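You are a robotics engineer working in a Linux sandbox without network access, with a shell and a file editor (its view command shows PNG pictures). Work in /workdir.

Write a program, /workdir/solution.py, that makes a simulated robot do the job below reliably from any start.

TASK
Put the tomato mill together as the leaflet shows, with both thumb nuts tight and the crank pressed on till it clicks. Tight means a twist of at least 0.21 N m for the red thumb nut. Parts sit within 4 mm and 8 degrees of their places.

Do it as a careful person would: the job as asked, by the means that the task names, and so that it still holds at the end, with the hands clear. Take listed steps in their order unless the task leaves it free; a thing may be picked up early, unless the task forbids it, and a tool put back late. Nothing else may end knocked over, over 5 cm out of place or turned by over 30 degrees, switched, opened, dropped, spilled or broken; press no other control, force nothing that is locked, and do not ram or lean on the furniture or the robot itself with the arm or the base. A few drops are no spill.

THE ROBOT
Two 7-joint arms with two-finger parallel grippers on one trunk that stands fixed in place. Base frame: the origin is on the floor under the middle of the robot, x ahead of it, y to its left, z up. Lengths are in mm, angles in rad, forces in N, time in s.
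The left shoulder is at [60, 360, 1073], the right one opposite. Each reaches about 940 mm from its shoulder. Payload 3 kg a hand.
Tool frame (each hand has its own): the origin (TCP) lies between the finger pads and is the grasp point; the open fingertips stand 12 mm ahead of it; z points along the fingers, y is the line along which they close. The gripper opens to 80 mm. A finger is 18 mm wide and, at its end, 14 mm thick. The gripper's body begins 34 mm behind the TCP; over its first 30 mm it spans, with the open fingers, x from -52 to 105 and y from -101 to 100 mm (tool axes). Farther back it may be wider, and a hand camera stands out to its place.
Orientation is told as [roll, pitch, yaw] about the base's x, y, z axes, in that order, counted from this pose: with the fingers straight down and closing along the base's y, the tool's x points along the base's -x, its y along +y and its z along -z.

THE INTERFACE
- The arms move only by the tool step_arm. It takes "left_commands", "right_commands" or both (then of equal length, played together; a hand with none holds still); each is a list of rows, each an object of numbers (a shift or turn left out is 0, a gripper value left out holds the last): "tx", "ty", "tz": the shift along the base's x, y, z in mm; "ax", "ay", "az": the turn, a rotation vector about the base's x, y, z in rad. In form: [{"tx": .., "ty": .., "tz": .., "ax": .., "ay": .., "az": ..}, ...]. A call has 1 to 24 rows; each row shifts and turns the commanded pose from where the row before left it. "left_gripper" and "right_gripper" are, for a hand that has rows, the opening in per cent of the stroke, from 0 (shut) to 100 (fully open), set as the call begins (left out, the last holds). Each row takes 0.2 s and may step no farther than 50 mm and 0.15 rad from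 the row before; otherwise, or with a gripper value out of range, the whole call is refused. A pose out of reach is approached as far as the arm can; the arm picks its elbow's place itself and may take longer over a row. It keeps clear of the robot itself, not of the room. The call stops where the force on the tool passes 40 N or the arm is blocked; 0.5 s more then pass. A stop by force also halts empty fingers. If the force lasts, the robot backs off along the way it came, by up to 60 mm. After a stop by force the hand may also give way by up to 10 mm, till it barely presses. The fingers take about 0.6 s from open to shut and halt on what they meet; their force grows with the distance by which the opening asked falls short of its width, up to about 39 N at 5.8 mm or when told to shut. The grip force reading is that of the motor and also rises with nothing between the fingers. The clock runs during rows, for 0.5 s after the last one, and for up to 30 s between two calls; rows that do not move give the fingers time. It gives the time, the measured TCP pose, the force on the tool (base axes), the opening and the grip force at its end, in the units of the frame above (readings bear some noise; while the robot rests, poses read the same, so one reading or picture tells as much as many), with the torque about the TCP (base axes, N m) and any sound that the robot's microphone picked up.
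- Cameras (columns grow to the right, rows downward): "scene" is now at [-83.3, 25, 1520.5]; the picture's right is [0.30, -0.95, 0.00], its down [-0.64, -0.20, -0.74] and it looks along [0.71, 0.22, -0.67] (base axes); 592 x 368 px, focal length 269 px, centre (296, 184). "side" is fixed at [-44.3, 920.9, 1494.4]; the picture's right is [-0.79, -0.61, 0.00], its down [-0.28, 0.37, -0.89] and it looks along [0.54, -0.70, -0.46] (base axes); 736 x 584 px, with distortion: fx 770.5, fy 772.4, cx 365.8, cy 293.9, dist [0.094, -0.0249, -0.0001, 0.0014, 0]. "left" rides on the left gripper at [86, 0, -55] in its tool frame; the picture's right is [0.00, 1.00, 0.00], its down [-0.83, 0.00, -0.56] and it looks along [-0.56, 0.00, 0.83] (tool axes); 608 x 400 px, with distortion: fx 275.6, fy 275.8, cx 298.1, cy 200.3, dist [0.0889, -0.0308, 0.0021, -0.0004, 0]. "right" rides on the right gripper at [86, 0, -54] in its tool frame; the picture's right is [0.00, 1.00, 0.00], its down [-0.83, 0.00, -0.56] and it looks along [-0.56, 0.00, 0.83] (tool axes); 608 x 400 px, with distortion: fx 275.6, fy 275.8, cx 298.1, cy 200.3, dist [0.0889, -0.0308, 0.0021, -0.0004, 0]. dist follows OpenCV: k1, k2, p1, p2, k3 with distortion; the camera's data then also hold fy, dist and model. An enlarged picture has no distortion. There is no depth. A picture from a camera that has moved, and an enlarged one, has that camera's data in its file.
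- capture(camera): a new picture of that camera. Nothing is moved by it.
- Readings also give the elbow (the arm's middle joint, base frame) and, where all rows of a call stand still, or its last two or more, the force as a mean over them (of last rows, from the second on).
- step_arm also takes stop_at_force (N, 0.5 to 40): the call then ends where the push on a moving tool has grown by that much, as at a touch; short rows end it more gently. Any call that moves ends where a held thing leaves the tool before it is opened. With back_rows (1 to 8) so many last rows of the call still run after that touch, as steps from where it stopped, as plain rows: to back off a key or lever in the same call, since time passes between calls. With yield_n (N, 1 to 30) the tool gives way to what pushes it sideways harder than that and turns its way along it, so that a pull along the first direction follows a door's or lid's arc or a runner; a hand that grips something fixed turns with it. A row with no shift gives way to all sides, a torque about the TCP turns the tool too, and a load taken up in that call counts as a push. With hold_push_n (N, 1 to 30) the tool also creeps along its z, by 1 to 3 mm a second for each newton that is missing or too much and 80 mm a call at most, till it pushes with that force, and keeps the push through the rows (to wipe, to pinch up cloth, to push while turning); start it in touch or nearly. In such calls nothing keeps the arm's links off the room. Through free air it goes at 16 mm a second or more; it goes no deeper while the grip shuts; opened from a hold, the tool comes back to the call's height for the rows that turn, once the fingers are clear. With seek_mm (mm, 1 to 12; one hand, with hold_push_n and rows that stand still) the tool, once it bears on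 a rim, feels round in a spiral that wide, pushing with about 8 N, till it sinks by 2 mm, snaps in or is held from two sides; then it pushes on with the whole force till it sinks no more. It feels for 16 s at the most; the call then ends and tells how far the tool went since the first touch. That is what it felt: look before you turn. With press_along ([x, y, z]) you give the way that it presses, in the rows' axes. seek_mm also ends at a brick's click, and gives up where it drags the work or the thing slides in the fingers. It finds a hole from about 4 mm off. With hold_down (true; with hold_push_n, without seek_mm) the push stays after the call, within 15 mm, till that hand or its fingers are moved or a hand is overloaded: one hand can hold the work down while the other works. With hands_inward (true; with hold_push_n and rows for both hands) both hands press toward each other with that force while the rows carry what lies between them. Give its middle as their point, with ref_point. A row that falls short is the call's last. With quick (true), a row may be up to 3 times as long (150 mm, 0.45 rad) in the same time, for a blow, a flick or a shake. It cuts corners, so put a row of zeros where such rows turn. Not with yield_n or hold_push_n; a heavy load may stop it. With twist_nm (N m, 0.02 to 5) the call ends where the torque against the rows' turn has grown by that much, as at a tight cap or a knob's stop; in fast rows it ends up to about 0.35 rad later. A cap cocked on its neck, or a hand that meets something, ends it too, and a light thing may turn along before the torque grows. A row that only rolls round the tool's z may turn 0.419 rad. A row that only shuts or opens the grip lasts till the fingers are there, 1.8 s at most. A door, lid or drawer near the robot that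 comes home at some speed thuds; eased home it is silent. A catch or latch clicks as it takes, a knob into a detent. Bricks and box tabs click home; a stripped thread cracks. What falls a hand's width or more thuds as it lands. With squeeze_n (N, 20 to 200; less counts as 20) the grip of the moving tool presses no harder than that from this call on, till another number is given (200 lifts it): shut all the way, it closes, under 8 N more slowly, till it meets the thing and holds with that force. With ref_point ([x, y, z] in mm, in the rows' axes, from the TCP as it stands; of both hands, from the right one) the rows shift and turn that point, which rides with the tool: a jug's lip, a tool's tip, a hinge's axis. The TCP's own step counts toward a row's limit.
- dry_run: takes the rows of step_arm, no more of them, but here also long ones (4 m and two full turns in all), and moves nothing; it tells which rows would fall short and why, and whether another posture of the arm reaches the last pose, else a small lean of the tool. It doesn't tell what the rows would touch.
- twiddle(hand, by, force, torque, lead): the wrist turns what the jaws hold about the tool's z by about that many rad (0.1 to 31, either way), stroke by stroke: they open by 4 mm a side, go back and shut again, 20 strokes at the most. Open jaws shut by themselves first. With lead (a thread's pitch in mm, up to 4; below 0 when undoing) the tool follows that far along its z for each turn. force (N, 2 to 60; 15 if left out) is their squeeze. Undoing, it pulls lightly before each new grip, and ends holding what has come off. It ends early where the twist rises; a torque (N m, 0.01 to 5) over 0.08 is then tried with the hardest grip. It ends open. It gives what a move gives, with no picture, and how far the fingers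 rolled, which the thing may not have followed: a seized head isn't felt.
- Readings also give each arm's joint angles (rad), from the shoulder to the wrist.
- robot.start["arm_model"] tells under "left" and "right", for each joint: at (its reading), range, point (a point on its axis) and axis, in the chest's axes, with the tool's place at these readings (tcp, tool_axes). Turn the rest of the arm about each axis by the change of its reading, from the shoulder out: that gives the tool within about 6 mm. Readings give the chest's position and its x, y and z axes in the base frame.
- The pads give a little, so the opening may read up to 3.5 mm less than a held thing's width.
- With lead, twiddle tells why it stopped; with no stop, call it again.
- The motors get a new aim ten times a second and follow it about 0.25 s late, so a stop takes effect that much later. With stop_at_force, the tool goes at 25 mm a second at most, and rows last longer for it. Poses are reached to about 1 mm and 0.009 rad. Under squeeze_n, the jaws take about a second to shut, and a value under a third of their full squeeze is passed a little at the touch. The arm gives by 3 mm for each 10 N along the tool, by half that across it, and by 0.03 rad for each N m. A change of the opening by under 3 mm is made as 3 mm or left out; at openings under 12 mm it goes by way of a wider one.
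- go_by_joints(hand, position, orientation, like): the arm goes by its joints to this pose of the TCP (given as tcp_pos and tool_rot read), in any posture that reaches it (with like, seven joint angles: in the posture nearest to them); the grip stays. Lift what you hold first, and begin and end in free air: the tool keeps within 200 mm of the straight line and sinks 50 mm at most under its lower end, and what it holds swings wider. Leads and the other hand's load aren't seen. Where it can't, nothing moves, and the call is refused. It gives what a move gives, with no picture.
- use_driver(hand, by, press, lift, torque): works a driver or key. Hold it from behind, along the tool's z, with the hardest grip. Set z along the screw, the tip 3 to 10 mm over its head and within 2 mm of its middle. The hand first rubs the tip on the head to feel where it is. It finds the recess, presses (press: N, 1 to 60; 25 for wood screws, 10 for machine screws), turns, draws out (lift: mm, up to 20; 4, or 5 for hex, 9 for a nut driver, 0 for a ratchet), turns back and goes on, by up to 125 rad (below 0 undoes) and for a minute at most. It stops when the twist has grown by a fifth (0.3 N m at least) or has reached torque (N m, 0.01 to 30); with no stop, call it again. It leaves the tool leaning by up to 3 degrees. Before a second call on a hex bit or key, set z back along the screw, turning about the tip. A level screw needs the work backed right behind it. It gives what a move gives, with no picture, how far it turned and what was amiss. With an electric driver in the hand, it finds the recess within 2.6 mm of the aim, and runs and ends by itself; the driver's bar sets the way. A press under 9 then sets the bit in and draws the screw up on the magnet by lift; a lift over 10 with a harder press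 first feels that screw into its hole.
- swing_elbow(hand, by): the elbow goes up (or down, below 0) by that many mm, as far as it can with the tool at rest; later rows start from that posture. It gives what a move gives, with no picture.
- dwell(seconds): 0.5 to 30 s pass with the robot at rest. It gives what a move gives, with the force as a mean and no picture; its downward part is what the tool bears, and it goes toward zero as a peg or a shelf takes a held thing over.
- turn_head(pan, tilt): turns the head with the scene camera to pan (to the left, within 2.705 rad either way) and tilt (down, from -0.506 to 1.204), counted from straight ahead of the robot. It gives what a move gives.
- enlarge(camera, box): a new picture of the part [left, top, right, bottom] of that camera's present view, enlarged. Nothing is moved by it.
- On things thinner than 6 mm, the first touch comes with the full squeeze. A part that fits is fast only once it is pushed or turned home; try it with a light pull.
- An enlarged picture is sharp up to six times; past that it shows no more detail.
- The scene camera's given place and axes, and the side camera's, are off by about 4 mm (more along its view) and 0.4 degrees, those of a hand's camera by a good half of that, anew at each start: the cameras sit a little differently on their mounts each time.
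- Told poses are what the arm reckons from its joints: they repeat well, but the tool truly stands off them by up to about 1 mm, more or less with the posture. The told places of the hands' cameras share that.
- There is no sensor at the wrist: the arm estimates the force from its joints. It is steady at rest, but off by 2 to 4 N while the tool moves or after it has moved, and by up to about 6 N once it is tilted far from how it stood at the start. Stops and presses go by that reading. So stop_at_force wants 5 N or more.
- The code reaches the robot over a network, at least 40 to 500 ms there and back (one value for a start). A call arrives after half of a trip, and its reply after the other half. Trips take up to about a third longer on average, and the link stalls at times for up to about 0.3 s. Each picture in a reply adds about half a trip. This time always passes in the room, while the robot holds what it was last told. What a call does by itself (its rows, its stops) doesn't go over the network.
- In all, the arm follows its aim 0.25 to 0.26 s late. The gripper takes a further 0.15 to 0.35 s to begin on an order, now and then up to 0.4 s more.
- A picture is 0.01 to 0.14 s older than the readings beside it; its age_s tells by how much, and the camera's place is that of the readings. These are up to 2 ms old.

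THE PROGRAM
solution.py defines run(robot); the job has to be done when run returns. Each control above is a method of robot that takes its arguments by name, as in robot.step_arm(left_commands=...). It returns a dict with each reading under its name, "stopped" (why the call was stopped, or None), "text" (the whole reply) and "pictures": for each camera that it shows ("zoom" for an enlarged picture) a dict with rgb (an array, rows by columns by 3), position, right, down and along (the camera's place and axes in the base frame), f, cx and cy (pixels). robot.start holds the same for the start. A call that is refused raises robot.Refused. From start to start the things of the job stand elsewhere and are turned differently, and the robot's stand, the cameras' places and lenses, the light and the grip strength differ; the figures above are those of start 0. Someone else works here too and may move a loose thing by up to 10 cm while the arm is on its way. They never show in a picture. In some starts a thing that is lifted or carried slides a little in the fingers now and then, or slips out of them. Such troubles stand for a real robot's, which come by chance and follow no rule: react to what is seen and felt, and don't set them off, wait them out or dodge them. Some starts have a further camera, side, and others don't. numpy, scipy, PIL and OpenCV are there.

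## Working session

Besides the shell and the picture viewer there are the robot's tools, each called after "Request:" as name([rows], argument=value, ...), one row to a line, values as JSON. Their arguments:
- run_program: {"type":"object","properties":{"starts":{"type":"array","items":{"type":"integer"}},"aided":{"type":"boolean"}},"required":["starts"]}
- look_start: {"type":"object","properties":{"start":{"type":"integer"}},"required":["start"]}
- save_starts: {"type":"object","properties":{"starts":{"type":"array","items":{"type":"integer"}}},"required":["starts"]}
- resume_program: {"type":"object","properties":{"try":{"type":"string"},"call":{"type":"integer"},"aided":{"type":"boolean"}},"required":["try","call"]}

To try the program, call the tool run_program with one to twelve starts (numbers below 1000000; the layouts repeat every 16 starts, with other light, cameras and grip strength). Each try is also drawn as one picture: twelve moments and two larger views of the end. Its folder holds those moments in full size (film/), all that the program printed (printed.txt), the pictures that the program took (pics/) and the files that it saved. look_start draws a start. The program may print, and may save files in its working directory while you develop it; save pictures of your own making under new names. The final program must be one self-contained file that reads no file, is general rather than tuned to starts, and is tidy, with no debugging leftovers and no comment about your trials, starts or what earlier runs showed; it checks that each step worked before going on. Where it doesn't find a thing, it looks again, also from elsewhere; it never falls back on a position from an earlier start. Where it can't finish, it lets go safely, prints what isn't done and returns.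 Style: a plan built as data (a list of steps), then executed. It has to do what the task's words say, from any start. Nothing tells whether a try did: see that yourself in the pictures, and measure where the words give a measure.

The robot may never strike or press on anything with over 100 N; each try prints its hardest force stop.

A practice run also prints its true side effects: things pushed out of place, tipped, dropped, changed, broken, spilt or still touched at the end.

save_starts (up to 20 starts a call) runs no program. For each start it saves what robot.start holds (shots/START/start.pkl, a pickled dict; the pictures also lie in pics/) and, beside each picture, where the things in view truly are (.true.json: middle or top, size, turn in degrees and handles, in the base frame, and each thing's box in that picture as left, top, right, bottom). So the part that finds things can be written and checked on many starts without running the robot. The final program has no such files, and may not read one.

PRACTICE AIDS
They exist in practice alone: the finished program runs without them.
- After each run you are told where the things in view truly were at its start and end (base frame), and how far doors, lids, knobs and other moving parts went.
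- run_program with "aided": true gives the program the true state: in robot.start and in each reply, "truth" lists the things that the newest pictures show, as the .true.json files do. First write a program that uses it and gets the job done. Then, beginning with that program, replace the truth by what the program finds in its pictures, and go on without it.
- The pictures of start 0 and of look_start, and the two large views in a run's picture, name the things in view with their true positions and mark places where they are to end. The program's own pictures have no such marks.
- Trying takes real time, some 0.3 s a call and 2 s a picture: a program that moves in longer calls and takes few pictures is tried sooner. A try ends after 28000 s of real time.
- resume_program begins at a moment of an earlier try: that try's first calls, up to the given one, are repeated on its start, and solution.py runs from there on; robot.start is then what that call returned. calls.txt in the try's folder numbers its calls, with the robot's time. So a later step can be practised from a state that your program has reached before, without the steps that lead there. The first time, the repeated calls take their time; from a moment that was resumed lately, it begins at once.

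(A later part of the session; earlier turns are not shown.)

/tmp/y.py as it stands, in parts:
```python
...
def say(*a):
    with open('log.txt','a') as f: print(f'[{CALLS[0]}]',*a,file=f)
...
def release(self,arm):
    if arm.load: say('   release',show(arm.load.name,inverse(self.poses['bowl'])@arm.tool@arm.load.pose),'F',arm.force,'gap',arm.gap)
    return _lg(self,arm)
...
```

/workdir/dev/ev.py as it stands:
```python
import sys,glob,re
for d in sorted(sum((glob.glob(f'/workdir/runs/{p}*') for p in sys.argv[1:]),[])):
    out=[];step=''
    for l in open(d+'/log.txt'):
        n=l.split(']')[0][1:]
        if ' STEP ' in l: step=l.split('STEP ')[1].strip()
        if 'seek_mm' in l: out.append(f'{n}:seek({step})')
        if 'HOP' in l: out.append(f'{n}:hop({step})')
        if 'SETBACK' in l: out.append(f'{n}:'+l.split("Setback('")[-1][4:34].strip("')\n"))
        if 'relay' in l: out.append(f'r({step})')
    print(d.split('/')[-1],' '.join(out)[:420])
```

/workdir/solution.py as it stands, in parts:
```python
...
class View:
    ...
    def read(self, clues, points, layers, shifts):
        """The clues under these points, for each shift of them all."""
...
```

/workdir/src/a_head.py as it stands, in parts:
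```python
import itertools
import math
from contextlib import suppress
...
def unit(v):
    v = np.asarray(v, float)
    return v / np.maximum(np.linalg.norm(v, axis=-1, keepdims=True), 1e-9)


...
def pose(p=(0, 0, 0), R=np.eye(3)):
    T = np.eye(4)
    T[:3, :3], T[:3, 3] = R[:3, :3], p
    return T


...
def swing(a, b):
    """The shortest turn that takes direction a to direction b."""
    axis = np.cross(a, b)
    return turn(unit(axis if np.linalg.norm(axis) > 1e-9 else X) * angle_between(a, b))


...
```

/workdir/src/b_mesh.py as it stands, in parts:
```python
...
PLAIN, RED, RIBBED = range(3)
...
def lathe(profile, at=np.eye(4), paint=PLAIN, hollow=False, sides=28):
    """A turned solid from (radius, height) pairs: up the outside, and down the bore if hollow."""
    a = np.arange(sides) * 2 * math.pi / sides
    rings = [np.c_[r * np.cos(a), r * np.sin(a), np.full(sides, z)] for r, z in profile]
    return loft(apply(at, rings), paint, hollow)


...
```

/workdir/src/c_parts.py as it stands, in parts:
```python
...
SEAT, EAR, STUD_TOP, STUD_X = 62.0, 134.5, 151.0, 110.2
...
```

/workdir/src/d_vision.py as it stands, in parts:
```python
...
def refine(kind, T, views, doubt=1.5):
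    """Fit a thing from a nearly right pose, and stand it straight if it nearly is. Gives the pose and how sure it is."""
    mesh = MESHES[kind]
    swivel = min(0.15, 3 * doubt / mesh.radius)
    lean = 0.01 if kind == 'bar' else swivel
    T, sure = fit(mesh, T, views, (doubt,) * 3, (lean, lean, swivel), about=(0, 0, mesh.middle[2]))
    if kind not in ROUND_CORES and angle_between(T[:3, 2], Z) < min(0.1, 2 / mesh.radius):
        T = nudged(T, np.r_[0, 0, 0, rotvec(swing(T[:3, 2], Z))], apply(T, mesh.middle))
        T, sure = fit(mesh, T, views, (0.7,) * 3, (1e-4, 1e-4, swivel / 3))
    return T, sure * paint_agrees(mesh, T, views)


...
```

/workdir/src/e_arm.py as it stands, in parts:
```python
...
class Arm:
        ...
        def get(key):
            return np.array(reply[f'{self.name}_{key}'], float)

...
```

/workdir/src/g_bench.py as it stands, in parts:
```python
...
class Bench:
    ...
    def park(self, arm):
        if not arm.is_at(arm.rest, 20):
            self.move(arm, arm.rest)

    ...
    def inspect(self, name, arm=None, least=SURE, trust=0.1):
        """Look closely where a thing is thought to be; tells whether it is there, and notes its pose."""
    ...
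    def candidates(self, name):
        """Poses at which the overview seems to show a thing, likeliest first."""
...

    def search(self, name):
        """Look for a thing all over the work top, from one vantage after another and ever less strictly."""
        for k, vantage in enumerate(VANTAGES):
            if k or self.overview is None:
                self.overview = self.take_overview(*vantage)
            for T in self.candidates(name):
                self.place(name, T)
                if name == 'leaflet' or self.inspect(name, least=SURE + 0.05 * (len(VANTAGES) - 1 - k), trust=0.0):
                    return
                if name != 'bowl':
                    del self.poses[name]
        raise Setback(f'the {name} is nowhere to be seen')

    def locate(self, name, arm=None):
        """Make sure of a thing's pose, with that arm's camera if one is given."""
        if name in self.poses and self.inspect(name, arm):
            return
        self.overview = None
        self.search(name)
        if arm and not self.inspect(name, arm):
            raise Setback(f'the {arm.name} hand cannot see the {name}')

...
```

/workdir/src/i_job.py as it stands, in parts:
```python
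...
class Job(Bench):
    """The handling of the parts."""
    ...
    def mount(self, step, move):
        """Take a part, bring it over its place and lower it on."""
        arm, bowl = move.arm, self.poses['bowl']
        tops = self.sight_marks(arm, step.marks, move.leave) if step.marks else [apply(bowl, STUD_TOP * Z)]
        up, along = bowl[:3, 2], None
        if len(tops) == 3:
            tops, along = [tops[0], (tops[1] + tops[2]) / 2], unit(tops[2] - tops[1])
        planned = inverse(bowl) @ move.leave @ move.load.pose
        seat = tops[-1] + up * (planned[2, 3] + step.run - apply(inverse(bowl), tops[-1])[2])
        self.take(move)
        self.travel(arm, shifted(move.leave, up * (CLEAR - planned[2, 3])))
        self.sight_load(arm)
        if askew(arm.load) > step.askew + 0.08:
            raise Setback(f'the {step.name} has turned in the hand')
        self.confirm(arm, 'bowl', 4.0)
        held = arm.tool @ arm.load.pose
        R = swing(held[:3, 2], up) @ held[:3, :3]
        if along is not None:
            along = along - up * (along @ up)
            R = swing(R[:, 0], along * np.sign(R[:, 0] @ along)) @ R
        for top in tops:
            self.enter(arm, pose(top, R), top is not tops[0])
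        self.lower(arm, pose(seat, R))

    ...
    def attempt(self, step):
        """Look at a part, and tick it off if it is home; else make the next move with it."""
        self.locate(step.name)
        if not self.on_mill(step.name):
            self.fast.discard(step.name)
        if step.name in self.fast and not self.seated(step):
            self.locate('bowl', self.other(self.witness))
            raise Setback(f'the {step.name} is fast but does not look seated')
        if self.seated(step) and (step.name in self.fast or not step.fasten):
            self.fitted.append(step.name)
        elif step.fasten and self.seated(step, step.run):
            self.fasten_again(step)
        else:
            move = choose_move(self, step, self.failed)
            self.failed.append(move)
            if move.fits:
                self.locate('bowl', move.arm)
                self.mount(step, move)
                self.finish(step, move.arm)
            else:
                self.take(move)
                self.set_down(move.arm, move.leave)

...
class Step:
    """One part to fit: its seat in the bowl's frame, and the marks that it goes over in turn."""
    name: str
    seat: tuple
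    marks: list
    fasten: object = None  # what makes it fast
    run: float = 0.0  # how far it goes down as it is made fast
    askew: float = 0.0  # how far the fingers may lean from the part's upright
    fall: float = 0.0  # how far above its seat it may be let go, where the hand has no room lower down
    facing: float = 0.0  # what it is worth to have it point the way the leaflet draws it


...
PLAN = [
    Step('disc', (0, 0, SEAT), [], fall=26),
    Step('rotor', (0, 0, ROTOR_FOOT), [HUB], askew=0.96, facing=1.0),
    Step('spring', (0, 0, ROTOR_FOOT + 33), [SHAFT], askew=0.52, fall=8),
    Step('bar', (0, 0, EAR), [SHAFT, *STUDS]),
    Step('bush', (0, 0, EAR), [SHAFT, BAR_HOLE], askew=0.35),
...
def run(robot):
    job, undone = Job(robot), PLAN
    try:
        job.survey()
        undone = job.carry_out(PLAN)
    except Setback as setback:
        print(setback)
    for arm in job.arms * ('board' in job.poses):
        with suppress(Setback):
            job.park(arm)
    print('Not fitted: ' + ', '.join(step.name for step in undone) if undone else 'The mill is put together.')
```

Request:
resume_program(try="033_start26", call=220)

```text
start 26: the program ran to its end; ended at 1646 s after 625 calls; force stops 0; side effects: none; picture: runs/034_start26/film.png
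truly, at the start (base frame, mm): tomato mill bowl middle [533.0, -29.0, 829.0], turned -88.0 degrees; sieve disc middle [383.0, 347.0, 763.0], turned -74.0 degrees; mill rotor middle [699.0, 269.0, 794.0], turned -125.0 degrees; short spring middle [637.0, 369.0, 771.0], turned 59.0 degrees; cross bar middle [636.0, -327.0, 764.0], turned -88.0 degrees; bearing bush middle [635.0, 133.0, 761.0], turned -177.0 degrees; red thumb nut middle [507.0, -204.0, 762.0], turned -117.0 degrees; red thumb nut middle [554.0, -405.0, 762.0], turned -101.0 degrees; mill crank middle [475.0, -324.0, 767.0], turned 43.0 degrees; grey prep board middle [527.0, -30.0, 754.0], turned -88.0 degrees
truly, at the end (base frame, mm): tomato mill bowl middle [532.0, -28.0, 829.0], turned -90.0 degrees; sieve disc middle [561.0, -27.0, 825.0], turned -133.0 degrees; mill rotor middle [560.0, -29.0, 871.0], turned -91.0 degrees; short spring middle [561.0, -28.0, 871.0], turned -32.0 degrees; cross bar middle [560.0, -27.0, 891.0], turned -90.0 degrees; bearing bush middle [560.0, -28.0, 897.0], turned -157.0 degrees; red thumb nut middle [560.0, 82.0, 902.0], turned -115.0 degrees; red thumb nut middle [561.0, -138.0, 902.0], turned 124.0 degrees; mill crank middle [560.0, -62.0, 928.0], turned -90.0 degrees
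[]
end cpu 42 MB 168
```

```bash
cd /workdir && grep "BIAS\|MOVE\|\* \|release\|FITTED\|SETBACK" runs/034_start26/log.txt | grep -v twiddle | cut -c1-118 | sed "s/step_arm \['stop_at_force'\]//"
```

```text
[228] MOVE rotor left c0.4 ask 0 [708. 279. 822.] lean 25d yaw -132 -> FIT [562. -29. 901.] lean 0 yaw -96 1.2s
[246]    BIAS [1.98 1.18 0.  ]
[274]    *  left [564.9, -28.0, 914.4] F [0.2, -1.6, 1.0] M [0.13, 0.02, 0.06] gap 7.6 {'sto
[276]    *  left [565.3, -27.0, 914.2] F [-0.9, -0.5, -0.2] M [0.1, -0.22, 0.09] gap 7.6 {'s
[278]    *  left [565.2, -26.0, 914.2] F [-1.3, -1.3, 0.3] M [0.03, -0.2, 0.09] gap 7.6 {'st
[280]    *  left [563.8, -27.0, 914.3] F [0.0, -0.9, 0.5] M [0.11, 0.05, 0.02] gap 7.6 {'sto
[282]    *  left [563.4, -28.3, 902.4] F [1.4, -0.9, 0.8] M [0.11, 0.29, 0.07] gap 7.6 {'sto
[282]    release rotor [-0.4  1.4 68.1] tilt 0.4 yaw -0.3 F [ 1.4 -0.9  0.8] gap 7.6
[291] FITTED rotor [-1.   1.4  0.5] tilt 0.0 yaw 0.1
[298] MOVE spring left c0.5 ask 0 [637. 369. 791.] lean 0 yaw -60 -> FIT [562. -28. 892.] lean 0 yaw -141 0.8s
[314]    BIAS [0.19 2.29 0.  ]
[341]    release spring [ -2.8   0.9 100.5] tilt 0.2 yaw -0.4 F [-0.4 -0.1  4.6] gap 15.1
[350] FITTED spring [-2.1  0.7 -0.1] tilt 0.1 yaw 4.1
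[357] MOVE bar right c0.0 ask 0 [ 636. -326.  771.] lean 0 yaw 92 -> FIT [563. -28. 898.] lean 0 yaw 92 0.0s
[382]    BIAS [ 0.72 -2.18  0.  ]
[415]    *  right [563.8, -27.8, 907.5] F [-0.3, 0.4, -0.1] M [-0.1, -0.15, 0.18] gap 25.9 {
[417]    *  right [564.0, -27.4, 907.8] F [-1.1, 0.2, -0.3] M [-0.01, -0.14, 0.18] gap 25.9 
[419]    *  right [563.2, -27.2, 908.1] F [-0.4, -0.4, -1.2] M [0.01, -0.18, 0.17] gap 25.9 
[421]    *  right [564.1, -27.3, 907.6] F [-1.3, -3.4, -1.2] M [0.11, -0.17, 0.24] gap 25.9 
[423]    release bar [ -1.4  -0.7 135.7] tilt 0.6 yaw 179.8 F [-0.1  0.2  1.3] gap 25.9
[433] FITTED bar [-0.8 -0.9  0.7] tilt 0.1 yaw 180.0
[442] MOVE bush left c0.2 ask 0 [635. 132. 772.] lean 0 yaw -120 -> FIT [562. -28. 907.] lean 0 yaw -88 0.2s
[464]    BIAS [-2.   -1.13  0.  ]
[464]    BIAS [1.33 0.89 0.  ]
[491]    *  left [562.3, -28.8, 940.5] F [0.0, 0.0, -0.7] M [-0.09, 0.01, 0.11] gap 23.0 {'s
[493]    *  left [562.4, -27.8, 940.4] F [-0.3, -1.5, 0.4] M [0.11, -0.07, 0.16] gap 23.0 {'
[495]    *  left [561.3, -26.6, 940.4] F [2.6, -0.8, 0.7] M [0.0, 0.2, 0.0] gap 23.0 {'stopp
[497]    *  left [560.8, -27.7, 940.5] F [1.4, 0.2, 1.2] M [-0.05, 0.05, 0.09] gap 23.0 {'st
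[499]    *  left [559.9, -28.8, 940.5] F [1.5, -0.5, -0.2] M [-0.01, 0.12, -0.02] gap 23.0 {
[501]    *  left [562.1, -29.1, 940.5] F [0.5, -0.7, -1.9] M [0.11, 0.02, 0.11] gap 23.0 {'s
[509]    *  left [562.9, -27.3, 913.7] F [1.1, -0.1, 1.8] M [0.17, 0.07, 0.19] gap 23.0 {'st
[511]    *  left [564.1, -27.1, 913.8] F [1.6, 0.7, 1.0] M [0.14, 0.15, 0.1] gap 23.0 {'stop
[513]    *  left [563.1, -26.5, 913.8] F [0.8, 0.8, 1.7] M [0.06, 0.06, 0.14] gap 23.0 {'sto
[515]    *  left [562.6, -26.6, 913.5] F [0.9, 0.0, 1.0] M [0.0, 0.03, 0.08] gap 23.0 {'stop
[517]    *  left [562.1, -28.1, 913.8] F [1.0, 0.6, 0.4] M [0.05, 0.08, 0.02] gap 23.0 {'sto
[519]    *  left [562.5, -29.0, 913.8] F [0.5, 0.3, 0.2] M [0.02, 0.0, 0.07] gap 23.0 {'stop
[521]    *  left [565.2, -27.7, 913.7] F [-0.3, 0.2, 0.6] M [0.08, 0.06, 0.23] gap 23.0 {'st
[523]    *  left [565.1, -25.7, 913.8] F [1.2, -1.7, 0.6] M [0.18, 0.1, 0.12] gap 23.0 {'sto
[525]    *  left [563.0, -24.7, 913.7] F [1.8, -0.3, 1.6] M [0.05, 0.3, 0.14] gap 23.0 {'sto
[527]    release bush [ -1.9  -1.  135.2] tilt 0.5 yaw 164.8 F [ 1.7 -1.4  3.4] gap 23.0
[536] FITTED bush [-1.2 -0.4  0.2] tilt 0.1 yaw 165.5
[544] MOVE first nut right c0.4 ask 0 [ 508. -203.  770.] lean 0 yaw 60 -> FIT [559.  82. 910.] lean 0 yaw 108 0.4s
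[561]    BIAS [-2.1   0.94  0.  ]
[588]    *  right [557.2, 83.6, 922.5] F [-0.1, 0.4, 1.0] M [-0.14, 0.03, 0.14] gap 29.1 {'s
[590]    *  right [557.8, 82.8, 922.5] F [0.7, 0.1, 0.3] M [0.0, -0.09, 0.11] gap 29.1 {'sto
[592]    *  right [557.0, 84.1, 922.4] F [0.3, -0.3, 0.3] M [0.06, -0.14, 0.1] gap 29.1 {'st
[594]    *  right [555.5, 83.0, 922.3] F [-0.5, -0.5, 1.4] M [0.1, -0.16, 0.27] gap 29.1 {'s
[596]    *  right [556.2, 82.5, 922.6] F [-0.8, -1.1, 1.3] M [0.12, 0.03, 0.12] gap 29.1 {'s
[598]    *  right [556.2, 81.7, 922.5] F [-0.6, -0.7, 1.3] M [0.16, -0.01, 0.19] gap 29.1 {'
[600]    *  right [559.7, 83.5, 922.4] F [-0.9, 0.4, 1.6] M [0.1, -0.04, 0.16] gap 29.1 {'st
[602]    *  right [558.4, 85.1, 922.4] F [-0.7, -0.1, 0.8] M [0.05, -0.16, 0.03] gap 29.1 {'
[604]    *  right [556.8, 85.5, 922.5] F [-0.7, -0.4, 0.7] M [0.12, -0.28, 0.06] gap 29.1 {'
[606]    *  right [554.6, 84.4, 922.4] F [-0.6, 0.2, 1.1] M [0.08, -0.17, 0.13] gap 29.1 {'s
[608]    *  right [554.5, 83.2, 922.8] F [-0.7, 0.3, 1.7] M [0.05, -0.16, 0.07] gap 29.1 {'s
[610]    *  right [555.6, 81.1, 922.5] F [-0.8, 0.8, 2.1] M [-0.07, -0.25, 0.09] gap 29.1 {'
[612]    *  right [556.4, 81.1, 922.3] F [-0.6, 0.5, 2.2] M [-0.08, -0.17, 0.02] gap 29.1 {'
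[614]    release first nut [-110.2   -1.2  146.5] tilt 0.2 yaw 135.0 F [-0.9  2.4  6. ] gap 29.1
[658] FITTED first nut [0.3 0.6 0.8] tilt 0.2 yaw 135.5
[665] MOVE second nut right c0.0 ask 0 [ 554. -404.  771.] lean 0 yaw 165 -> FIT [ 564. -136.  910.] lean 0 yaw 76 0.5
[681]    BIAS [-2.28  0.31  0.  ]
[708]    *  right [561.3, -135.8, 921.8] F [-1.2, 0.9, 1.4] M [-0.27, -0.05, 0.04] gap 29.1 
[710]    release second nut [110.6  -1.3 146.3] tilt 0.3 yaw -0.3 F [-2.3 -2.2  4.2] gap 29.1
[753] FITTED second nut [ 0.3 -0.9  0.4] tilt 0.1 yaw 1.9
[760] MOVE crank right c3.8 ask 35 [ 506. -311.  771.] lean 47u yaw -46 -> relay t0 [ 456. -306.  789.] lean 35d yaw 1
[776]    release crank [222.9 -76.2   0.9] tilt 0.5 yaw -32.7 F [-1.5 -1.   1.3] gap 23.7
[785] MOVE crank right c0.4 ask 0 [ 487. -251.  769.] lean 0 yaw 58 -> FIT [561. -27. 920.] lean 0 yaw 91 0.3s
[801]    BIAS [1.24 1.94 0.  ]
[828]    release crank [ -1.6   1.6 153.6] tilt 0.2 yaw 0.6 F [-1.4  0.3  3.2] gap 21.6
[829]    * step_arm ['hold_push_n'] right [562.1, -24.4, 920.5] F [-7.9, -2.7, 24.6] M [-0.21, 0.07, 0.12] gap 21.6 {'
[844] FITTED crank [ 2.1 -1.3  0.2] tilt 0.1 yaw -1.3
```

```bash
cd /workdir; cat src/b_mesh.py; cat build.sh; ./build.sh; awk 'length>120{print FILENAME": "FNR": "length}' src/*.py; python3 -m pyflakes solution.py 2>&1 | head; python3 - <<'E'
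import ast,re
s=open('/workdir/solution.py').read(); t=ast.parse(s)
names=set()
for n in ast.walk(t):
    if isinstance(n,(ast.FunctionDef,ast.ClassDef)): names.add(n.name)
    if isinstance(n,ast.Name) and isinstance(n.ctx,ast.Store): names.add(n.id)
    if isinstance(n,ast.Attribute) and isinstance(n.ctx,ast.Store): names.add(n.attr)
    if isinstance(n,ast.arg): names.add(n.arg)
print([n for n in names if len(re.findall(r'\b'+n+r'\b',s))<2])
print(re.findall(r'.*\.force\b.*',s))
E
```

```text
# ---------------------------------------------------------------- shapes

PLAIN, RED, RIBBED = range(3)


class Mesh:
    """Closed triangle surfaces with the edges that a picture may show."""

    def __init__(self, *solids):
        starts = np.cumsum([0] + [len(s[0]) for s in solids])
        self.verts = np.concatenate([s[0] for s in solids]).astype(float)
        self.faces = np.concatenate([s[1] + k for s, k in zip(solids, starts)])
        self.paint = np.concatenate([np.full(len(s[1]), s[2]) for s in solids])
        a, b, c = self.verts[self.faces].transpose(1, 0, 2)
        cross = np.cross(b - a, c - a)
        self.normals, self.middles = unit(cross), (a + b + c) / 3
        self.areas = np.linalg.norm(cross, axis=1) / 2
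        sides = {}
        for f, tri in enumerate(self.faces):
            for k in range(3):
                sides.setdefault(tuple(sorted((tri[k], tri[k - 1]))), []).append(f)
        edges = np.array([[*e, *f] for e, f in sides.items() if len(f) == 2])
        bend = np.einsum('ij,ij->i', self.normals[edges[:, 2]], self.normals[edges[:, 3]])
        length = np.linalg.norm(self.verts[edges[:, 0]] - self.verts[edges[:, 1]], axis=1)
        keep = (bend < 0.99999) & (length > 0.05)
        self.edges, self.crease = edges[keep], bend[keep] < 0.8
        low, high = self.verts.min(0), self.verts.max(0)
        self.middle = (low + high) / 2
        self.radius = np.linalg.norm(self.verts - self.middle, axis=1).max()
        self.cloud = np.r_[self.verts, self.surface(int(np.clip(self.areas.sum() / 12, 200, 2500)))[0]]

    def surface(self, count):
        """Points spread evenly over the surface, with the faces they lie on."""
        total = np.cumsum(self.areas)
        k = np.arange(count) + 0.5
        face = np.searchsorted(total, k / count * total[-1])
        s, t = np.sqrt(k * 0.7548777 % 1)[:, None], (k * 0.5698403 % 1)[:, None]
        a, b, c = self.verts[self.faces[face]].transpose(1, 0, 2)
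        return (1 - s) * a + s * ((1 - t) * b + t * c), face

    def outline(self, eye, count):
        """Points and directions along the contours and creases that face the eye."""
        front = np.einsum('ij,ij->i', self.normals, eye - self.middles) > 0
        f, g = front[self.edges[:, 2]], front[self.edges[:, 3]]
        shown = (f != g) | (self.crease & f)
        a = self.verts[self.edges[shown, 0]]
        run = self.verts[self.edges[shown, 1]] - a
        sight = unit(a - eye)
        across = run - sight * np.einsum('ij,ij->i', run, sight)[:, None]
        length = np.linalg.norm(across, axis=1)
        total = np.cumsum(length)
        at = (np.arange(count) + 0.5) / count * total[-1]
        k = np.searchsorted(total, at)
        points = a[k] + run[k] * (1 - (total[k] - at) / length[k])[:, None]
        return points, unit(run[k]), (f != g)[shown][k]


def loft(rings, paint=PLAIN, closed=False):
    """A solid through rings of points, each counter-clockwise seen from the next."""
    rings = np.asarray(rings, float)
    m, n = rings.shape[:2]
    faces = []
    for i, j in itertools.product(range(m if closed else m - 1), range(n)):
        a, b = i * n + j, i * n + (j + 1) % n
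        c, d = (b + n) % (m * n), (a + n) % (m * n)
        faces += [(a, b, c), (a, c, d)]
    if not closed:
        last = (m - 1) * n
        faces += [(0, j + 1, j) for j in range(1, n - 1)]
        faces += [(last, last + j, last + j + 1) for j in range(1, n - 1)]
    return rings.reshape(-1, 3), np.array(faces), paint


def lathe(profile, at=np.eye(4), paint=PLAIN, hollow=False, sides=28):
    """A turned solid from (radius, height) pairs: up the outside, and down the bore if hollow."""
    a = np.arange(sides) * 2 * math.pi / sides
    rings = [np.c_[r * np.cos(a), r * np.sin(a), np.full(sides, z)] for r, z in profile]
    return loft(apply(at, rings), paint, hollow)


def block(xs, ys, zs, paint=PLAIN):
    corners = [(xs[0], ys[0]), (xs[1], ys[0]), (xs[1], ys[1]), (xs[0], ys[1])]
    return loft([[(x, y, z) for x, y in corners] for z in zs], paint)


def rod(a, b, radius, paint=PLAIN):
    run = np.subtract(b, a)
    return lathe([(radius, 0), (radius, np.linalg.norm(run))], pose(a, swing(Z, run)), paint, sides=12)


#!/bin/bash
# ./build.sh [extra dev file]
cd /workdir; cat src/*.py $1 > solution.py; python3 -m py_compile solution.py; date
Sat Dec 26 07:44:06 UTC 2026
src/d_vision.py: 313: 121
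python3.13: No module named pyflakes
[]
["        self.joints, self.force, self.gap = get('joint angles'), get('force'), float(get('finger_gap'))"]
```

```bash
cd /workdir && python3 - <<'E'
def sub(p,*pairs):
    s=open(p).read()
    for a,b in pairs:
        assert a in s,(p,a); s=s.replace(a,b)
    open(p,'w').write(s)
sub('src/a_head.py',("import itertools\n",'''"""Put the tomato mill together.

The parts are found by fitting their shapes to pictures from the hand cameras. PLAN, at the end, lists them in the
leaflet's order; each is carried to its seat, made fast if it has to be, and looked at again before the next one.
"""
import itertools
'''))
sub('src/b_mesh.py',
("""        run = self.verts[self.edges[shown, 1]] - a
""","""        runs = self.verts[self.edges[shown, 1]] - a
"""),("across = run - sight * np.einsum('ij,ij->i', run, sight)","across = runs - sight * np.einsum('ij,ij->i', runs, sight)"),
("a[k] + run[k] *","a[k] + runs[k] *"),("unit(run[k])","unit(runs[k])"),
("def block(xs, ys, zs, paint=PLAIN):","def block(xs, ys, zs):"),("for z in zs], paint)","for z in zs])"),
('''def rod(a, b, radius, paint=PLAIN):
    run = np.subtract(b, a)
    return lathe([(radius, 0), (radius, np.linalg.norm(run))], pose(a, swing(Z, run)), paint, sides=12)''',
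'''def rod(a, b, radius):
    return lathe([(radius, 0), (radius, np.linalg.norm(b - a))], pose(a, swing(Z, b - a)), sides=12)'''))
sub('src/d_vision.py',("Fit a thing from a nearly right pose, and stand it straight if it nearly is. Gives the pose and how sure it is.","Fit a thing from a nearly right pose, and stand it straight if it nearly is; gives the pose and its score."))
sub('src/e_arm.py',("self.joints, self.force, self.gap = get('joint angles'), get('force'), float(get('finger_gap'))","self.joints, self.gap = get('joint angles'), float(get('finger_gap'))"))
sub('dev/x_log.py',("'F',arm.force,","'F',arm.reply[arm.name+'_force'],"))
sub('src/g_bench.py',
('''    def search(self, name):
        """Look for a thing all over the work top, from one vantage after another and ever less strictly."""''',
'''    def search(self, name, also=()):
        """Look for a thing all over the work top, from one vantage after another and ever less strictly.

        also gives poses off the work top that are worth one strict look."""'''),
("for T in self.candidates(name):","for T in [*self.candidates(name), *(() if k else also)]:"),
("def locate(self, name, arm=None):","def locate(self, name, arm=None, also=()):"),
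("        self.search(name)\n        if arm and","        self.search(name, also)\n        if arm and"))
sub('src/i_job.py',("step.run","step.sink"),("    run: float = 0.0  #","    sink: float = 0.0  #"),
("        self.locate(step.name)\n","        self.locate(step.name, also=[self.poses['bowl'] @ pose(step.seat)])\n"),
("    except Setback as setback:\n        print(setback)\n    for arm in job.arms * ('board' in job.poses):\n        with suppress(Setback):\n            job.park(arm)\n",
 "    except (Setback, robot.Refused) as setback:\n        print(setback)\n    if 'board' in job.poses:\n        for arm in job.arms:\n            with suppress(Setback, robot.Refused):\n                job.park(arm)\n"))
E
tail -c 200 src/i_job.py | cat -A | tail -3; cat > /tmp/x.py <<'E'
_at=Job.attempt; SEEN=set()
def attempt(self,step):
    if step.name not in SEEN:
        SEEN.add(step.name); old=self.poses.get(step.name); self.poses[step.name]=self.poses['bowl']@pose(step.seat)
        say('EMPTY SEAT',step.name); ok=self.inspect(step.name,least=0.51,trust=0.0); say('EMPTY result',ok)
        if old is None: del self.poses[step.name]
        else: self.poses[step.name]=old
    return _at(self,step)
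Job.attempt=attempt
E
cat dev/x_log.py /tmp/x.py > /tmp/y.py; ./build.sh /tmp/y.py
```

```text
            with suppress(Setback, robot.Refused):$
                job.park(arm)$
    print('Not fitted: ' + ', '.join(step.name for step in undone) if undone else 'The mill is put together.')$
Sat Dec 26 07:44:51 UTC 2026
```

Request:
run_program(starts=[100,101,102,103,105,108,109,111])

```text
start 100: the program ran to its end; ended at 1659 s after 910 calls; force stops 0; side effects: none; picture: runs/035_start100/film.png
truly, at the start (base frame, mm): tomato mill bowl middle [701.0, 30.0, 829.0], turned -90.0 degrees; sieve disc middle [545.0, 299.0, 763.0], turned -160.0 degrees; mill rotor middle [815.0, 247.0, 800.0], turned 5.0 degrees; short spring middle [789.0, 422.0, 771.0], turned -143.0 degrees; cross bar middle [795.0, -270.0, 764.0], turned -90.0 degrees; bearing bush middle [822.0, 362.0, 761.0], turned 48.0 degrees; red thumb nut middle [578.0, -188.0, 762.0], turned 80.0 degrees; red thumb nut middle [518.0, -152.0, 755.0], turned -90.0 degrees; mill crank middle [573.0, -290.0, 767.0], turned -114.0 degrees
truly, at the end (base frame, mm): tomato mill bowl middle [700.0, 30.0, 829.0], turned -89.0 degrees; sieve disc middle [729.0, 30.0, 825.0], turned -25.0 degrees; mill rotor middle [729.0, 28.0, 871.0], turned -87.0 degrees; short spring middle [730.0, 29.0, 871.0], turned -164.0 degrees; cross bar middle [729.0, 30.0, 891.0], turned -89.0 degrees; bearing bush middle [729.0, 29.0, 897.0], turned -82.0 degrees; red thumb nut middle [728.0, 140.0, 902.0], turned -73.0 degrees; red thumb nut middle [730.0, -80.0, 902.0], turned 120.0 degrees; mill crank middle [731.0, -4.0, 928.0], turned -86.0 degrees
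second nut: the second nut is not where it was
The mill is put together.
end cpu 121 MB 260

start 101: the program ran to its end; ended at 1489 s after 808 calls; force stops 0; side effects: none; picture: runs/035_start101/film.png
truly, at the start (base frame, mm): tomato mill bowl middle [584.0, -52.0, 824.0], turned 177.0 degrees; sieve disc middle [595.0, 254.0, 763.0], turned -90.0 degrees; mill rotor middle [672.0, 412.0, 800.0], turned 160.0 degrees; short spring middle [539.0, 376.0, 771.0], turned -14.0 degrees; cross bar middle [771.0, -295.0, 764.0], turned -90.0 degrees; bearing bush middle [783.0, 405.0, 761.0], turned 120.0 degrees; red thumb nut middle [529.0, -321.0, 762.0], turned -12.0 degrees; red thumb nut middle [604.0, -281.0, 762.0], turned -151.0 degrees; mill crank middle [613.0, -353.0, 767.0], turned 37.0 degrees; grey prep board middle [670.0, 5.0, 754.0], turned -90.0 degrees
truly, at the end (base frame, mm): tomato mill bowl middle [583.0, -52.0, 824.0], turned 177.0 degrees; sieve disc middle [581.0, -81.0, 821.0], turned 145.0 degrees; mill rotor middle [576.0, -78.0, 867.0], turned 174.0 degrees; short spring middle [575.0, -79.0, 867.0], turned -16.0 degrees; cross bar middle [575.0, -78.0, 887.0], turned -3.0 degrees; bearing bush middle [574.0, -77.0, 892.0], turned -179.0 degrees; red thumb nut middle [466.0, -71.0, 889.0], turned -46.0 degrees; red thumb nut middle [685.0, -84.0, 906.0], turned 0.0 degrees; mill crank middle [539.0, -72.0, 920.0], turned 175.0 degrees
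The mill is put together.
end cpu 116 MB 261

start 102: the program ran to its end; ended at 1028 s after 738 calls; force stops 0; side effects: none; picture: runs/035_start102/film.png
truly, at the start (base frame, mm): tomato mill bowl middle [551.0, -20.0, 829.0], turned -90.0 degrees; sieve disc middle [441.0, 214.0, 763.0], turned -20.0 degrees; mill rotor middle [700.0, 329.0, 803.0], turned 42.0 degrees; short spring middle [696.0, 235.0, 771.0], turned 7.0 degrees; cross bar middle [645.0, -320.0, 764.0], turned -90.0 degrees; bearing bush middle [489.0, 322.0, 761.0], turned -22.0 degrees; red thumb nut middle [535.0, -194.0, 762.0], turned 167.0 degrees; red thumb nut middle [387.0, -203.0, 762.0], turned 10.0 degrees; mill crank middle [381.0, -267.0, 760.0], turned -134.0 degrees
truly, at the end (base frame, mm): tomato mill bowl middle [548.0, -21.0, 829.0], turned -90.0 degrees; sieve disc middle [576.0, -22.0, 825.0], turned 41.0 degrees; mill rotor middle [576.0, -22.0, 871.0], turned -90.0 degrees; short spring middle [741.0, 221.0, 748.0], turned -170.0 degrees; cross bar middle [645.0, -320.0, 764.0], turned -90.0 degrees; bearing bush middle [489.0, 322.0, 761.0], turned -22.0 degrees; red thumb nut middle [535.0, -194.0, 762.0], turned 167.0 degrees; red thumb nut middle [387.0, -203.0, 762.0], turned 10.0 degrees; mill crank middle [381.0, -267.0, 760.0], turned -134.0 degrees
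spring: the spring has slipped out
spring: the fingers did not get the spring
spring: the fingers did not get the spring
spring: the fingers did not get the spring
spring: the fingers did not get the spring
spring: the fingers did not get the spring
spring: the fingers did not get the spring
spring: the fingers did not get the spring
spring: the fingers did not get the spring
spring: the fingers did not get the spring
spring: the fingers did not get the spring
spring: the fingers did not get the spring
spring: the fingers did not get the spring
spring: the fingers did not get the spring
Not fitted: spring, bar, bush, first nut, second nut, crank
end cpu 120 MB 247

start 103: the program ran to its end; ended at 2084 s after 1122 calls; force stops 1, the hardest at 40 N; side effects: none; picture: runs/035_start103/film.png
truly, at the start (base frame, mm): tomato mill bowl middle [494.0, 11.0, 829.0], turned -91.0 degrees; sieve disc middle [372.0, 248.0, 763.0], turned 25.0 degrees; mill rotor middle [676.0, 237.0, 793.0], turned 110.0 degrees; short spring middle [394.0, 357.0, 771.0], turned 10.0 degrees; cross bar middle [584.0, -290.0, 764.0], turned -91.0 degrees; bearing bush middle [615.0, 339.0, 761.0], turned 162.0 degrees; red thumb nut middle [498.0, -153.0, 762.0], turned -119.0 degrees; red thumb nut middle [523.0, -239.0, 762.0], turned -177.0 degrees; mill crank middle [438.0, -321.0, 767.0], turned -151.0 degrees; grey prep board middle [488.0, 11.0, 754.0], turned -91.0 degrees
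truly, at the end (base frame, mm): tomato mill bowl middle [493.0, 11.0, 829.0], turned -91.0 degrees; sieve disc middle [522.0, 10.0, 825.0], turned 71.0 degrees; mill rotor middle [523.0, 9.0, 871.0], turned -7.0 degrees; short spring middle [523.0, 9.0, 871.0], turned -149.0 degrees; cross bar middle [521.0, 11.0, 891.0], turned 90.0 degrees; bearing bush middle [522.0, 9.0, 897.0], turned 157.0 degrees; red thumb nut middle [523.0, 121.0, 902.0], turned -135.0 degrees; red thumb nut middle [521.0, -99.0, 902.0], turned 42.0 degrees; mill crank middle [522.0, -24.0, 928.0], turned -90.0 degrees
bar: the bar has slipped out
first nut: the first nut has slipped out
second nut: the second nut is not where it was
The mill is put together.
end cpu 154 MB 263

start 105: the program ran to its end; ended at 1480 s after 804 calls; force stops 0; side effects: none; picture: runs/035_start105/film.png
truly, at the start (base frame, mm): tomato mill bowl middle [525.0, 47.0, 829.0], turned 175.0 degrees; sieve disc middle [491.0, 307.0, 763.0], turned -168.0 degrees; mill rotor middle [697.0, 414.0, 802.0], turned -23.0 degrees; short spring middle [498.0, 411.0, 771.0], turned -64.0 degrees; cross bar middle [677.0, -271.0, 764.0], turned -90.0 degrees; bearing bush middle [688.0, 286.0, 761.0], turned -59.0 degrees; red thumb nut middle [529.0, -339.0, 762.0], turned -102.0 degrees; red thumb nut middle [468.0, -296.0, 762.0], turned 129.0 degrees; mill crank middle [536.0, -194.0, 767.0], turned -36.0 degrees; grey prep board middle [579.0, 30.0, 754.0], turned -90.0 degrees
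truly, at the end (base frame, mm): tomato mill bowl middle [523.0, 45.0, 829.0], turned 176.0 degrees; sieve disc middle [521.0, 16.0, 825.0], turned -157.0 degrees; mill rotor middle [520.0, 16.0, 871.0], turned 176.0 degrees; short spring middle [521.0, 16.0, 872.0], turned -104.0 degrees; cross bar middle [521.0, 16.0, 891.0], turned -4.0 degrees; bearing bush middle [520.0, 16.0, 897.0], turned 153.0 degrees; red thumb nut middle [412.0, 25.0, 902.0], turned -85.0 degrees; red thumb nut middle [631.0, 8.0, 902.0], turned -100.0 degrees; mill crank middle [486.0, 18.0, 927.0], turned 176.0 degrees
The mill is put together.
end cpu 111 MB 260

start 108: the program ran to its end; ended at 1826 s after 816 calls; force stops 0; side effects: none; picture: runs/035_start108/film.png
truly, at the start (base frame, mm): tomato mill bowl middle [501.0, 30.0, 829.0], turned -90.0 degrees; sieve disc middle [394.0, 410.0, 763.0], turned 13.0 degrees; mill rotor middle [395.0, 275.0, 800.0], turned -108.0 degrees; short spring middle [528.0, 432.0, 771.0], turned 42.0 degrees; cross bar middle [595.0, -270.0, 764.0], turned -90.0 degrees; bearing bush middle [587.0, 199.0, 761.0], turned -36.0 degrees; red thumb nut middle [324.0, -82.0, 752.0], turned -22.0 degrees; red thumb nut middle [504.0, -334.0, 762.0], turned 8.0 degrees; mill crank middle [366.0, -275.0, 767.0], turned -177.0 degrees; grey prep board middle [495.0, 30.0, 754.0], turned -90.0 degrees
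truly, at the end (base frame, mm): tomato mill bowl middle [499.0, 30.0, 829.0], turned -93.0 degrees; sieve disc middle [529.0, 30.0, 825.0], turned -21.0 degrees; mill rotor middle [529.0, 28.0, 871.0], turned -94.0 degrees; short spring middle [529.0, 30.0, 872.0], turned -143.0 degrees; cross bar middle [529.0, 29.0, 891.0], turned -93.0 degrees; bearing bush middle [529.0, 28.0, 896.0], turned 19.0 degrees; red thumb nut middle [523.0, -81.0, 902.0], turned 13.0 degrees; red thumb nut middle [533.0, 139.0, 902.0], turned -126.0 degrees; mill crank middle [526.0, -6.0, 927.0], turned -94.0 degrees
The mill is put together.
end cpu 118 MB 258

start 109: the program ran to its end; ended at 1837 s after 1062 calls; force stops 0; side effects: none; picture: runs/035_start109/film.png
truly, at the start (base frame, mm): tomato mill bowl middle [551.0, -20.0, 829.0], turned -90.0 degrees; sieve disc middle [399.0, 282.0, 763.0], turned 63.0 degrees; mill rotor middle [710.0, 337.0, 797.0], turned -162.0 degrees; short spring middle [584.0, 390.0, 771.0], turned -141.0 degrees; cross bar middle [645.0, -320.0, 764.0], turned -90.0 degrees; bearing bush middle [344.0, 165.0, 747.0], turned -177.0 degrees; red thumb nut middle [573.0, -210.0, 762.0], turned 135.0 degrees; red thumb nut middle [387.0, -199.0, 762.0], turned -171.0 degrees; mill crank middle [466.0, -370.0, 767.0], turned -54.0 degrees; grey prep board middle [545.0, -20.0, 754.0], turned -90.0 degrees
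truly, at the end (base frame, mm): tomato mill bowl middle [550.0, -21.0, 829.0], turned -90.0 degrees; sieve disc middle [579.0, -21.0, 825.0], turned -55.0 degrees; mill rotor middle [579.0, -23.0, 872.0], turned -91.0 degrees; short spring middle [580.0, -23.0, 872.0], turned 159.0 degrees; cross bar middle [579.0, -22.0, 891.0], turned -90.0 degrees; bearing bush middle [579.0, -23.0, 897.0], turned 23.0 degrees; red thumb nut middle [579.0, -131.0, 902.0], turned 69.0 degrees; red thumb nut middle [579.0, 89.0, 902.0], turned 43.0 degrees; mill crank middle [579.0, -58.0, 927.0], turned -91.0 degrees
The mill is put together.
end cpu 147 MB 259

start 111: the program ran to its end; ended at 1988 s after 951 calls; force stops 0; side effects: none; picture: runs/035_start111/film.png
truly, at the start (base frame, mm): tomato mill bowl middle [580.0, 10.0, 829.0], turned 92.0 degrees; sieve disc middle [526.0, 323.0, 763.0], turned -96.0 degrees; mill rotor middle [743.0, 393.0, 800.0], turned 49.0 degrees; short spring middle [489.0, 433.0, 771.0], turned 30.0 degrees; cross bar middle [695.0, -270.0, 764.0], turned -90.0 degrees; bearing bush middle [390.0, 287.0, 747.0], turned -134.0 degrees; red thumb nut middle [575.0, -362.0, 762.0], turned -72.0 degrees; red thumb nut middle [577.0, -250.0, 762.0], turned -19.0 degrees; mill crank middle [505.0, -191.0, 767.0], turned 41.0 degrees; grey prep board middle [595.0, 30.0, 754.0], turned -90.0 degrees
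truly, at the end (base frame, mm): tomato mill bowl middle [577.0, 6.0, 829.0], turned 92.0 degrees; sieve disc middle [549.0, 5.0, 825.0], turned -82.0 degrees; mill rotor middle [547.0, 6.0, 872.0], turned 91.0 degrees; short spring middle [547.0, 7.0, 872.0], turned -174.0 degrees; cross bar middle [548.0, 5.0, 891.0], turned -88.0 degrees; bearing bush middle [547.0, 6.0, 897.0], turned -66.0 degrees; red thumb nut middle [552.0, -105.0, 902.0], turned 152.0 degrees; red thumb nut middle [544.0, 115.0, 902.0], turned -132.0 degrees; mill crank middle [517.0, 22.0, 927.0], turned 151.0 degrees
The mill is put together.
end cpu 130 MB 258
```

```bash
cd /workdir; python3 dev/ev.py 035 | cut -c1-200; for d in runs/035*; do grep -A1 "EMPTY SEAT" $d/log.txt | grep " id " | awk '{printf "%s:%s ",$4,$3}'; echo; done; sed -n '/slipped/,$p' runs/035_start102/log.txt | grep -v "id .* bowl" | head -24 | cut -c1-200
```

```text
035_start100 r(second nut) 672:second nut is not where it was r(crank)
035_start101 r(crank)
035_start102 343:spring has slipped out r(spring) 412:fingers did not get the spring r(spring) 434:fingers did not get the spring r(spring) 461:fingers did not get the spring r(spring) 488:fingers did
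035_start103 483:bar has slipped out r(first nut) 712:first nut has slipped out 882:second nut is not where it was r(crank)
035_start105 r(crank)
035_start108 r(crank)
035_start109 r(bush) r(bush) r(bush) r(crank)
035_start111 r(bush) r(bush) r(bush) r(bush) r(bush) r(bush) r(bush) r(crank)
disc:0.49 rotor:0.25 spring:0.18 bar:0.29 bush:0.23 nut:0.00 nut:0.28 crank:0.13 
disc:0.54 rotor:0.28 spring:0.20 bar:0.24 bush:0.23 nut:0.00 nut:0.27 crank:0.00 
disc:0.45 rotor:0.24 spring:0.21 
disc:0.55 rotor:0.19 spring:0.21 bar:0.28 bush:0.21 nut:0.00 nut:0.00 crank:0.15 
disc:0.51 rotor:0.27 spring:0.09 bar:0.22 bush:0.76 nut:0.00 nut:0.00 crank:0.37 
disc:0.47 rotor:0.20 spring:0.21 bar:0.27 bush:0.45 nut:0.00 nut:0.00 crank:0.27 
disc:0.50 rotor:0.23 spring:0.20 bar:0.27 bush:0.53 nut:0.00 nut:0.00 crank:0.33 
disc:0.55 rotor:0.34 spring:0.21 bar:0.30 bush:0.28 nut:0.05 nut:0.33 crank:0.29 
[343] SETBACK Setback('the spring has slipped out')
[350] STEP spring
[400]   id 0.61 spring [738.2 237.4 747.7] tilt 89.4 yaw 6.6
[400] MOVE spring left c5.6 ask 50 [743. 210. 757.] lean 39u yaw -80 -> relay t15 [455. 185. 786.] lean 35d yaw -150 0.8s
[404]    confirm 0.55 n1 d [ 0.12 -0.16  0.11] r [-0.38 -0.19 -0.16]
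[410]    * step_arm ['stop_at_force'] left [748.5, 200.3, 772.8] F [-2.0, 1.3, 0.3] M [0.08, -0.21, -0.1] gap 33.1 {'stopped': 'the arm was blocked (forearm on something outside); the commanded pose i
[412] SETBACK Setback('the fingers did not get the spring')
[420] STEP spring
[427]   id 0.57 spring [738.2 237.  747.3] tilt 89.4 yaw 4.6
[427] MOVE spring left c6.6 ask 45 [741. 220. 756.] lean 44u yaw -80 -> relay t15 [457. 186. 776.] lean 30d yaw -150 0.8s
[431]    confirm 0.52 n1 d [0.1 0.4 0.3] r [0.06 0.06 0.12]
[432]    * step_arm ['stop_at_force'] left [749.1, 196.4, 789.4] F [-2.5, 1.9, 1.0] M [-0.08, -0.26, -0.25] gap 25.4 {'stopped': 'the arm was blocked (forearm on something outside); the commanded pose
[434] SETBACK Setback('the fingers did not get the spring')
[442] STEP spring
[449]   id 0.60 spring [738.1 237.8 748.4] tilt 89.9 yaw 9.6
[449] MOVE spring left c7.1 ask 50 [743. 210. 757.] lean 40u yaw -80 -> relay t15 [455. 185. 786.] lean 35d yaw -150 0.9s
[453]    confirm 0.56 n1 d [ 0.1  -0.18 -0.08] r [-0.72 -0.11 -0.15]
[458]    * step_arm [] left [747.9, 196.8, 776.9] F [-2.3, 1.6, 0.6] M [-0.09, -0.24, -0.2] gap 33.1 {'stopped': 'the arm was blocked (forearm on something outside); the commanded pose is now the meas
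[459]    * step_arm ['stop_at_force'] left [750.9, 205.2, 773.9] F [-2.8, 2.6, 1.1] M [-0.1, -0.36, -0.18] gap 33.1 {'stopped': 'the arm was blocked (forearm on something outside); the commanded pose 
[461] SETBACK Setback('the fingers did not get the spring')
[469] STEP spring
[476]   id 0.59 spring [738.1 237.8 748.4] tilt 89.8 yaw 8.5
[476] MOVE spring left c7.1 ask 50 [743. 210. 757.] lean 40u yaw -80 -> relay t15 [455. 185. 786.] lean 35d yaw -150 0.8s
[480]    confirm 0.59 n1 d [ 0.07 -0.38  0.47] r [ 0.4   0.11 -0.17]
```

```bash
cd /workdir && grep -n "passed\|40 N\|blocked" runs/035_start103/all.txt | cut -c1-330; grep "SETBACK\|MOVE\|\* " runs/035_start103/log.txt | grep -v twiddle | cut -c1-190
```

```text
467:1047 step_arm right 8 [  7.8 -14.2 -14.9] {'stop_at_force': 6.0} [404.9, -325.1, 769.0] [-0.004, 0.826, 2.075] F [-0.6, -0.3, 3.4] gap 40.9 elbow [229.0, -294.1, 1345.0] stopped in row 8 (right hand): the force on the tool passed its limit at 40 N (the readings are from 
[256] MOVE disc left c2.0 ask 0 [372. 247. 774.] lean 0 yaw -15 -> FIT [522.  10. 858.] lean 0 yaw 31 0.7s
[312] MOVE rotor left c0.7 ask 10 [691. 242. 811.] lean 31u yaw 19 -> FIT [522.  10. 902.] lean 10d yaw -98 0.8s
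[379] MOVE spring left c0.9 ask 0 [394. 357. 791.] lean 0 yaw 75 -> FIT [522.  10. 894.] lean 0 yaw -84 1.1s
[444] MOVE bar right c0.0 ask 0 [ 584. -291.  771.] lean 0 yaw 89 -> FIT [522.  10. 898.] lean 0 yaw 89 0.1s
[483]    * step_arm [] right [583.8, -290.4, 801.5] F [-0.6, 0.4, -1.3] M [0.02, -0.28, -0.17] gap 0.0 {'stopped': 'the held thing left the tool; the commanded pose is now the measured one'}
[483] SETBACK Setback('the bar has slipped out')
[541] MOVE bar right c0.2 ask 0 [ 584. -290.  771.] lean 0 yaw -91 -> FIT [523.  10. 897.] lean 0 yaw 89 0.1s
[624] MOVE bush left c0.0 ask 0 [615. 339. 773.] lean 0 yaw -90 -> FIT [522.  10. 907.] lean 0 yaw -99 0.1s
[698] MOVE first nut right c1.8 ask 10 [ 498. -154.  770.] lean 10d yaw 75 -> relay t0 [ 387. -175.  769.] lean 10d yaw 180 6.5s
[712]    * go_by_joints [] right [457.6, -159.8, 981.6] F [-0.5, -1.2, -1.1] M [0.11, -0.15, 0.0] gap 0.0 {'stopped': 'the held thing left the tool; the commanded pose is now the measured on
[712] SETBACK Setback('the first nut has slipped out')
[770] MOVE first nut right c0.6 ask 0 [ 459. -160.  770.] lean 0 yaw 75 -> FIT [523. 121. 909.] lean 0 yaw 95 0.7s
[860] MOVE second nut right c0.0 ask 0 [ 522. -239.  770.] lean 0 yaw -180 -> FIT [521. -98. 908.] lean 0 yaw 73 0.5s
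[882] SETBACK Setback('the second nut is not where it was')
[948] MOVE second nut right c0.0 ask 0 [ 541. -294.  770.] lean 0 yaw -180 -> FIT [522. -98. 908.] lean 0 yaw 75 0.4s
[991]    * step_arm ['stop_at_force'] right [520.6, -98.7, 916.2] F [-0.1, 1.1, 0.6] M [0.0, -0.24, -0.07] gap 29.3 {'stopped': 'the force on the tool changed by as much as was asked; the co
[1041] MOVE crank right c4.5 ask 35 [ 405. -326.  769.] lean 47u yaw 119 -> relay t0 [ 419. -298.  788.] lean 35d yaw 180 1.5s
[1047]    * step_arm ['stop_at_force'] right [404.9, -325.1, 769.0] F [-0.6, -0.3, 3.4] M [0.25, 0.03, -0.24] gap 40.9 {'stopped': 'the force on the tool passed its limit at 40 N (the readin
[1053]    * step_arm ['stop_at_force'] right [419.0, -298.5, 789.2] F [0.5, 0.9, 2.0] M [0.21, -0.33, 0.02] gap 23.8 {'stopped': 'the force on the tool changed by as much as was asked; the c
[1062] MOVE crank right c0.5 ask 0 [ 419. -235.  768.] lean 0 yaw 88 -> FIT [522.  11. 918.] lean 0 yaw 90 0.5s
[1106]    * step_arm ['hold_push_n'] right [522.5, 9.5, 920.7] F [-3.9, -3.2, 25.1] M [0.05, 0.2, 0.01] gap 21.6 {'stopped': None, 'heard': 'snap', 'stops so far': '1, the hardest at 40 N'}
```

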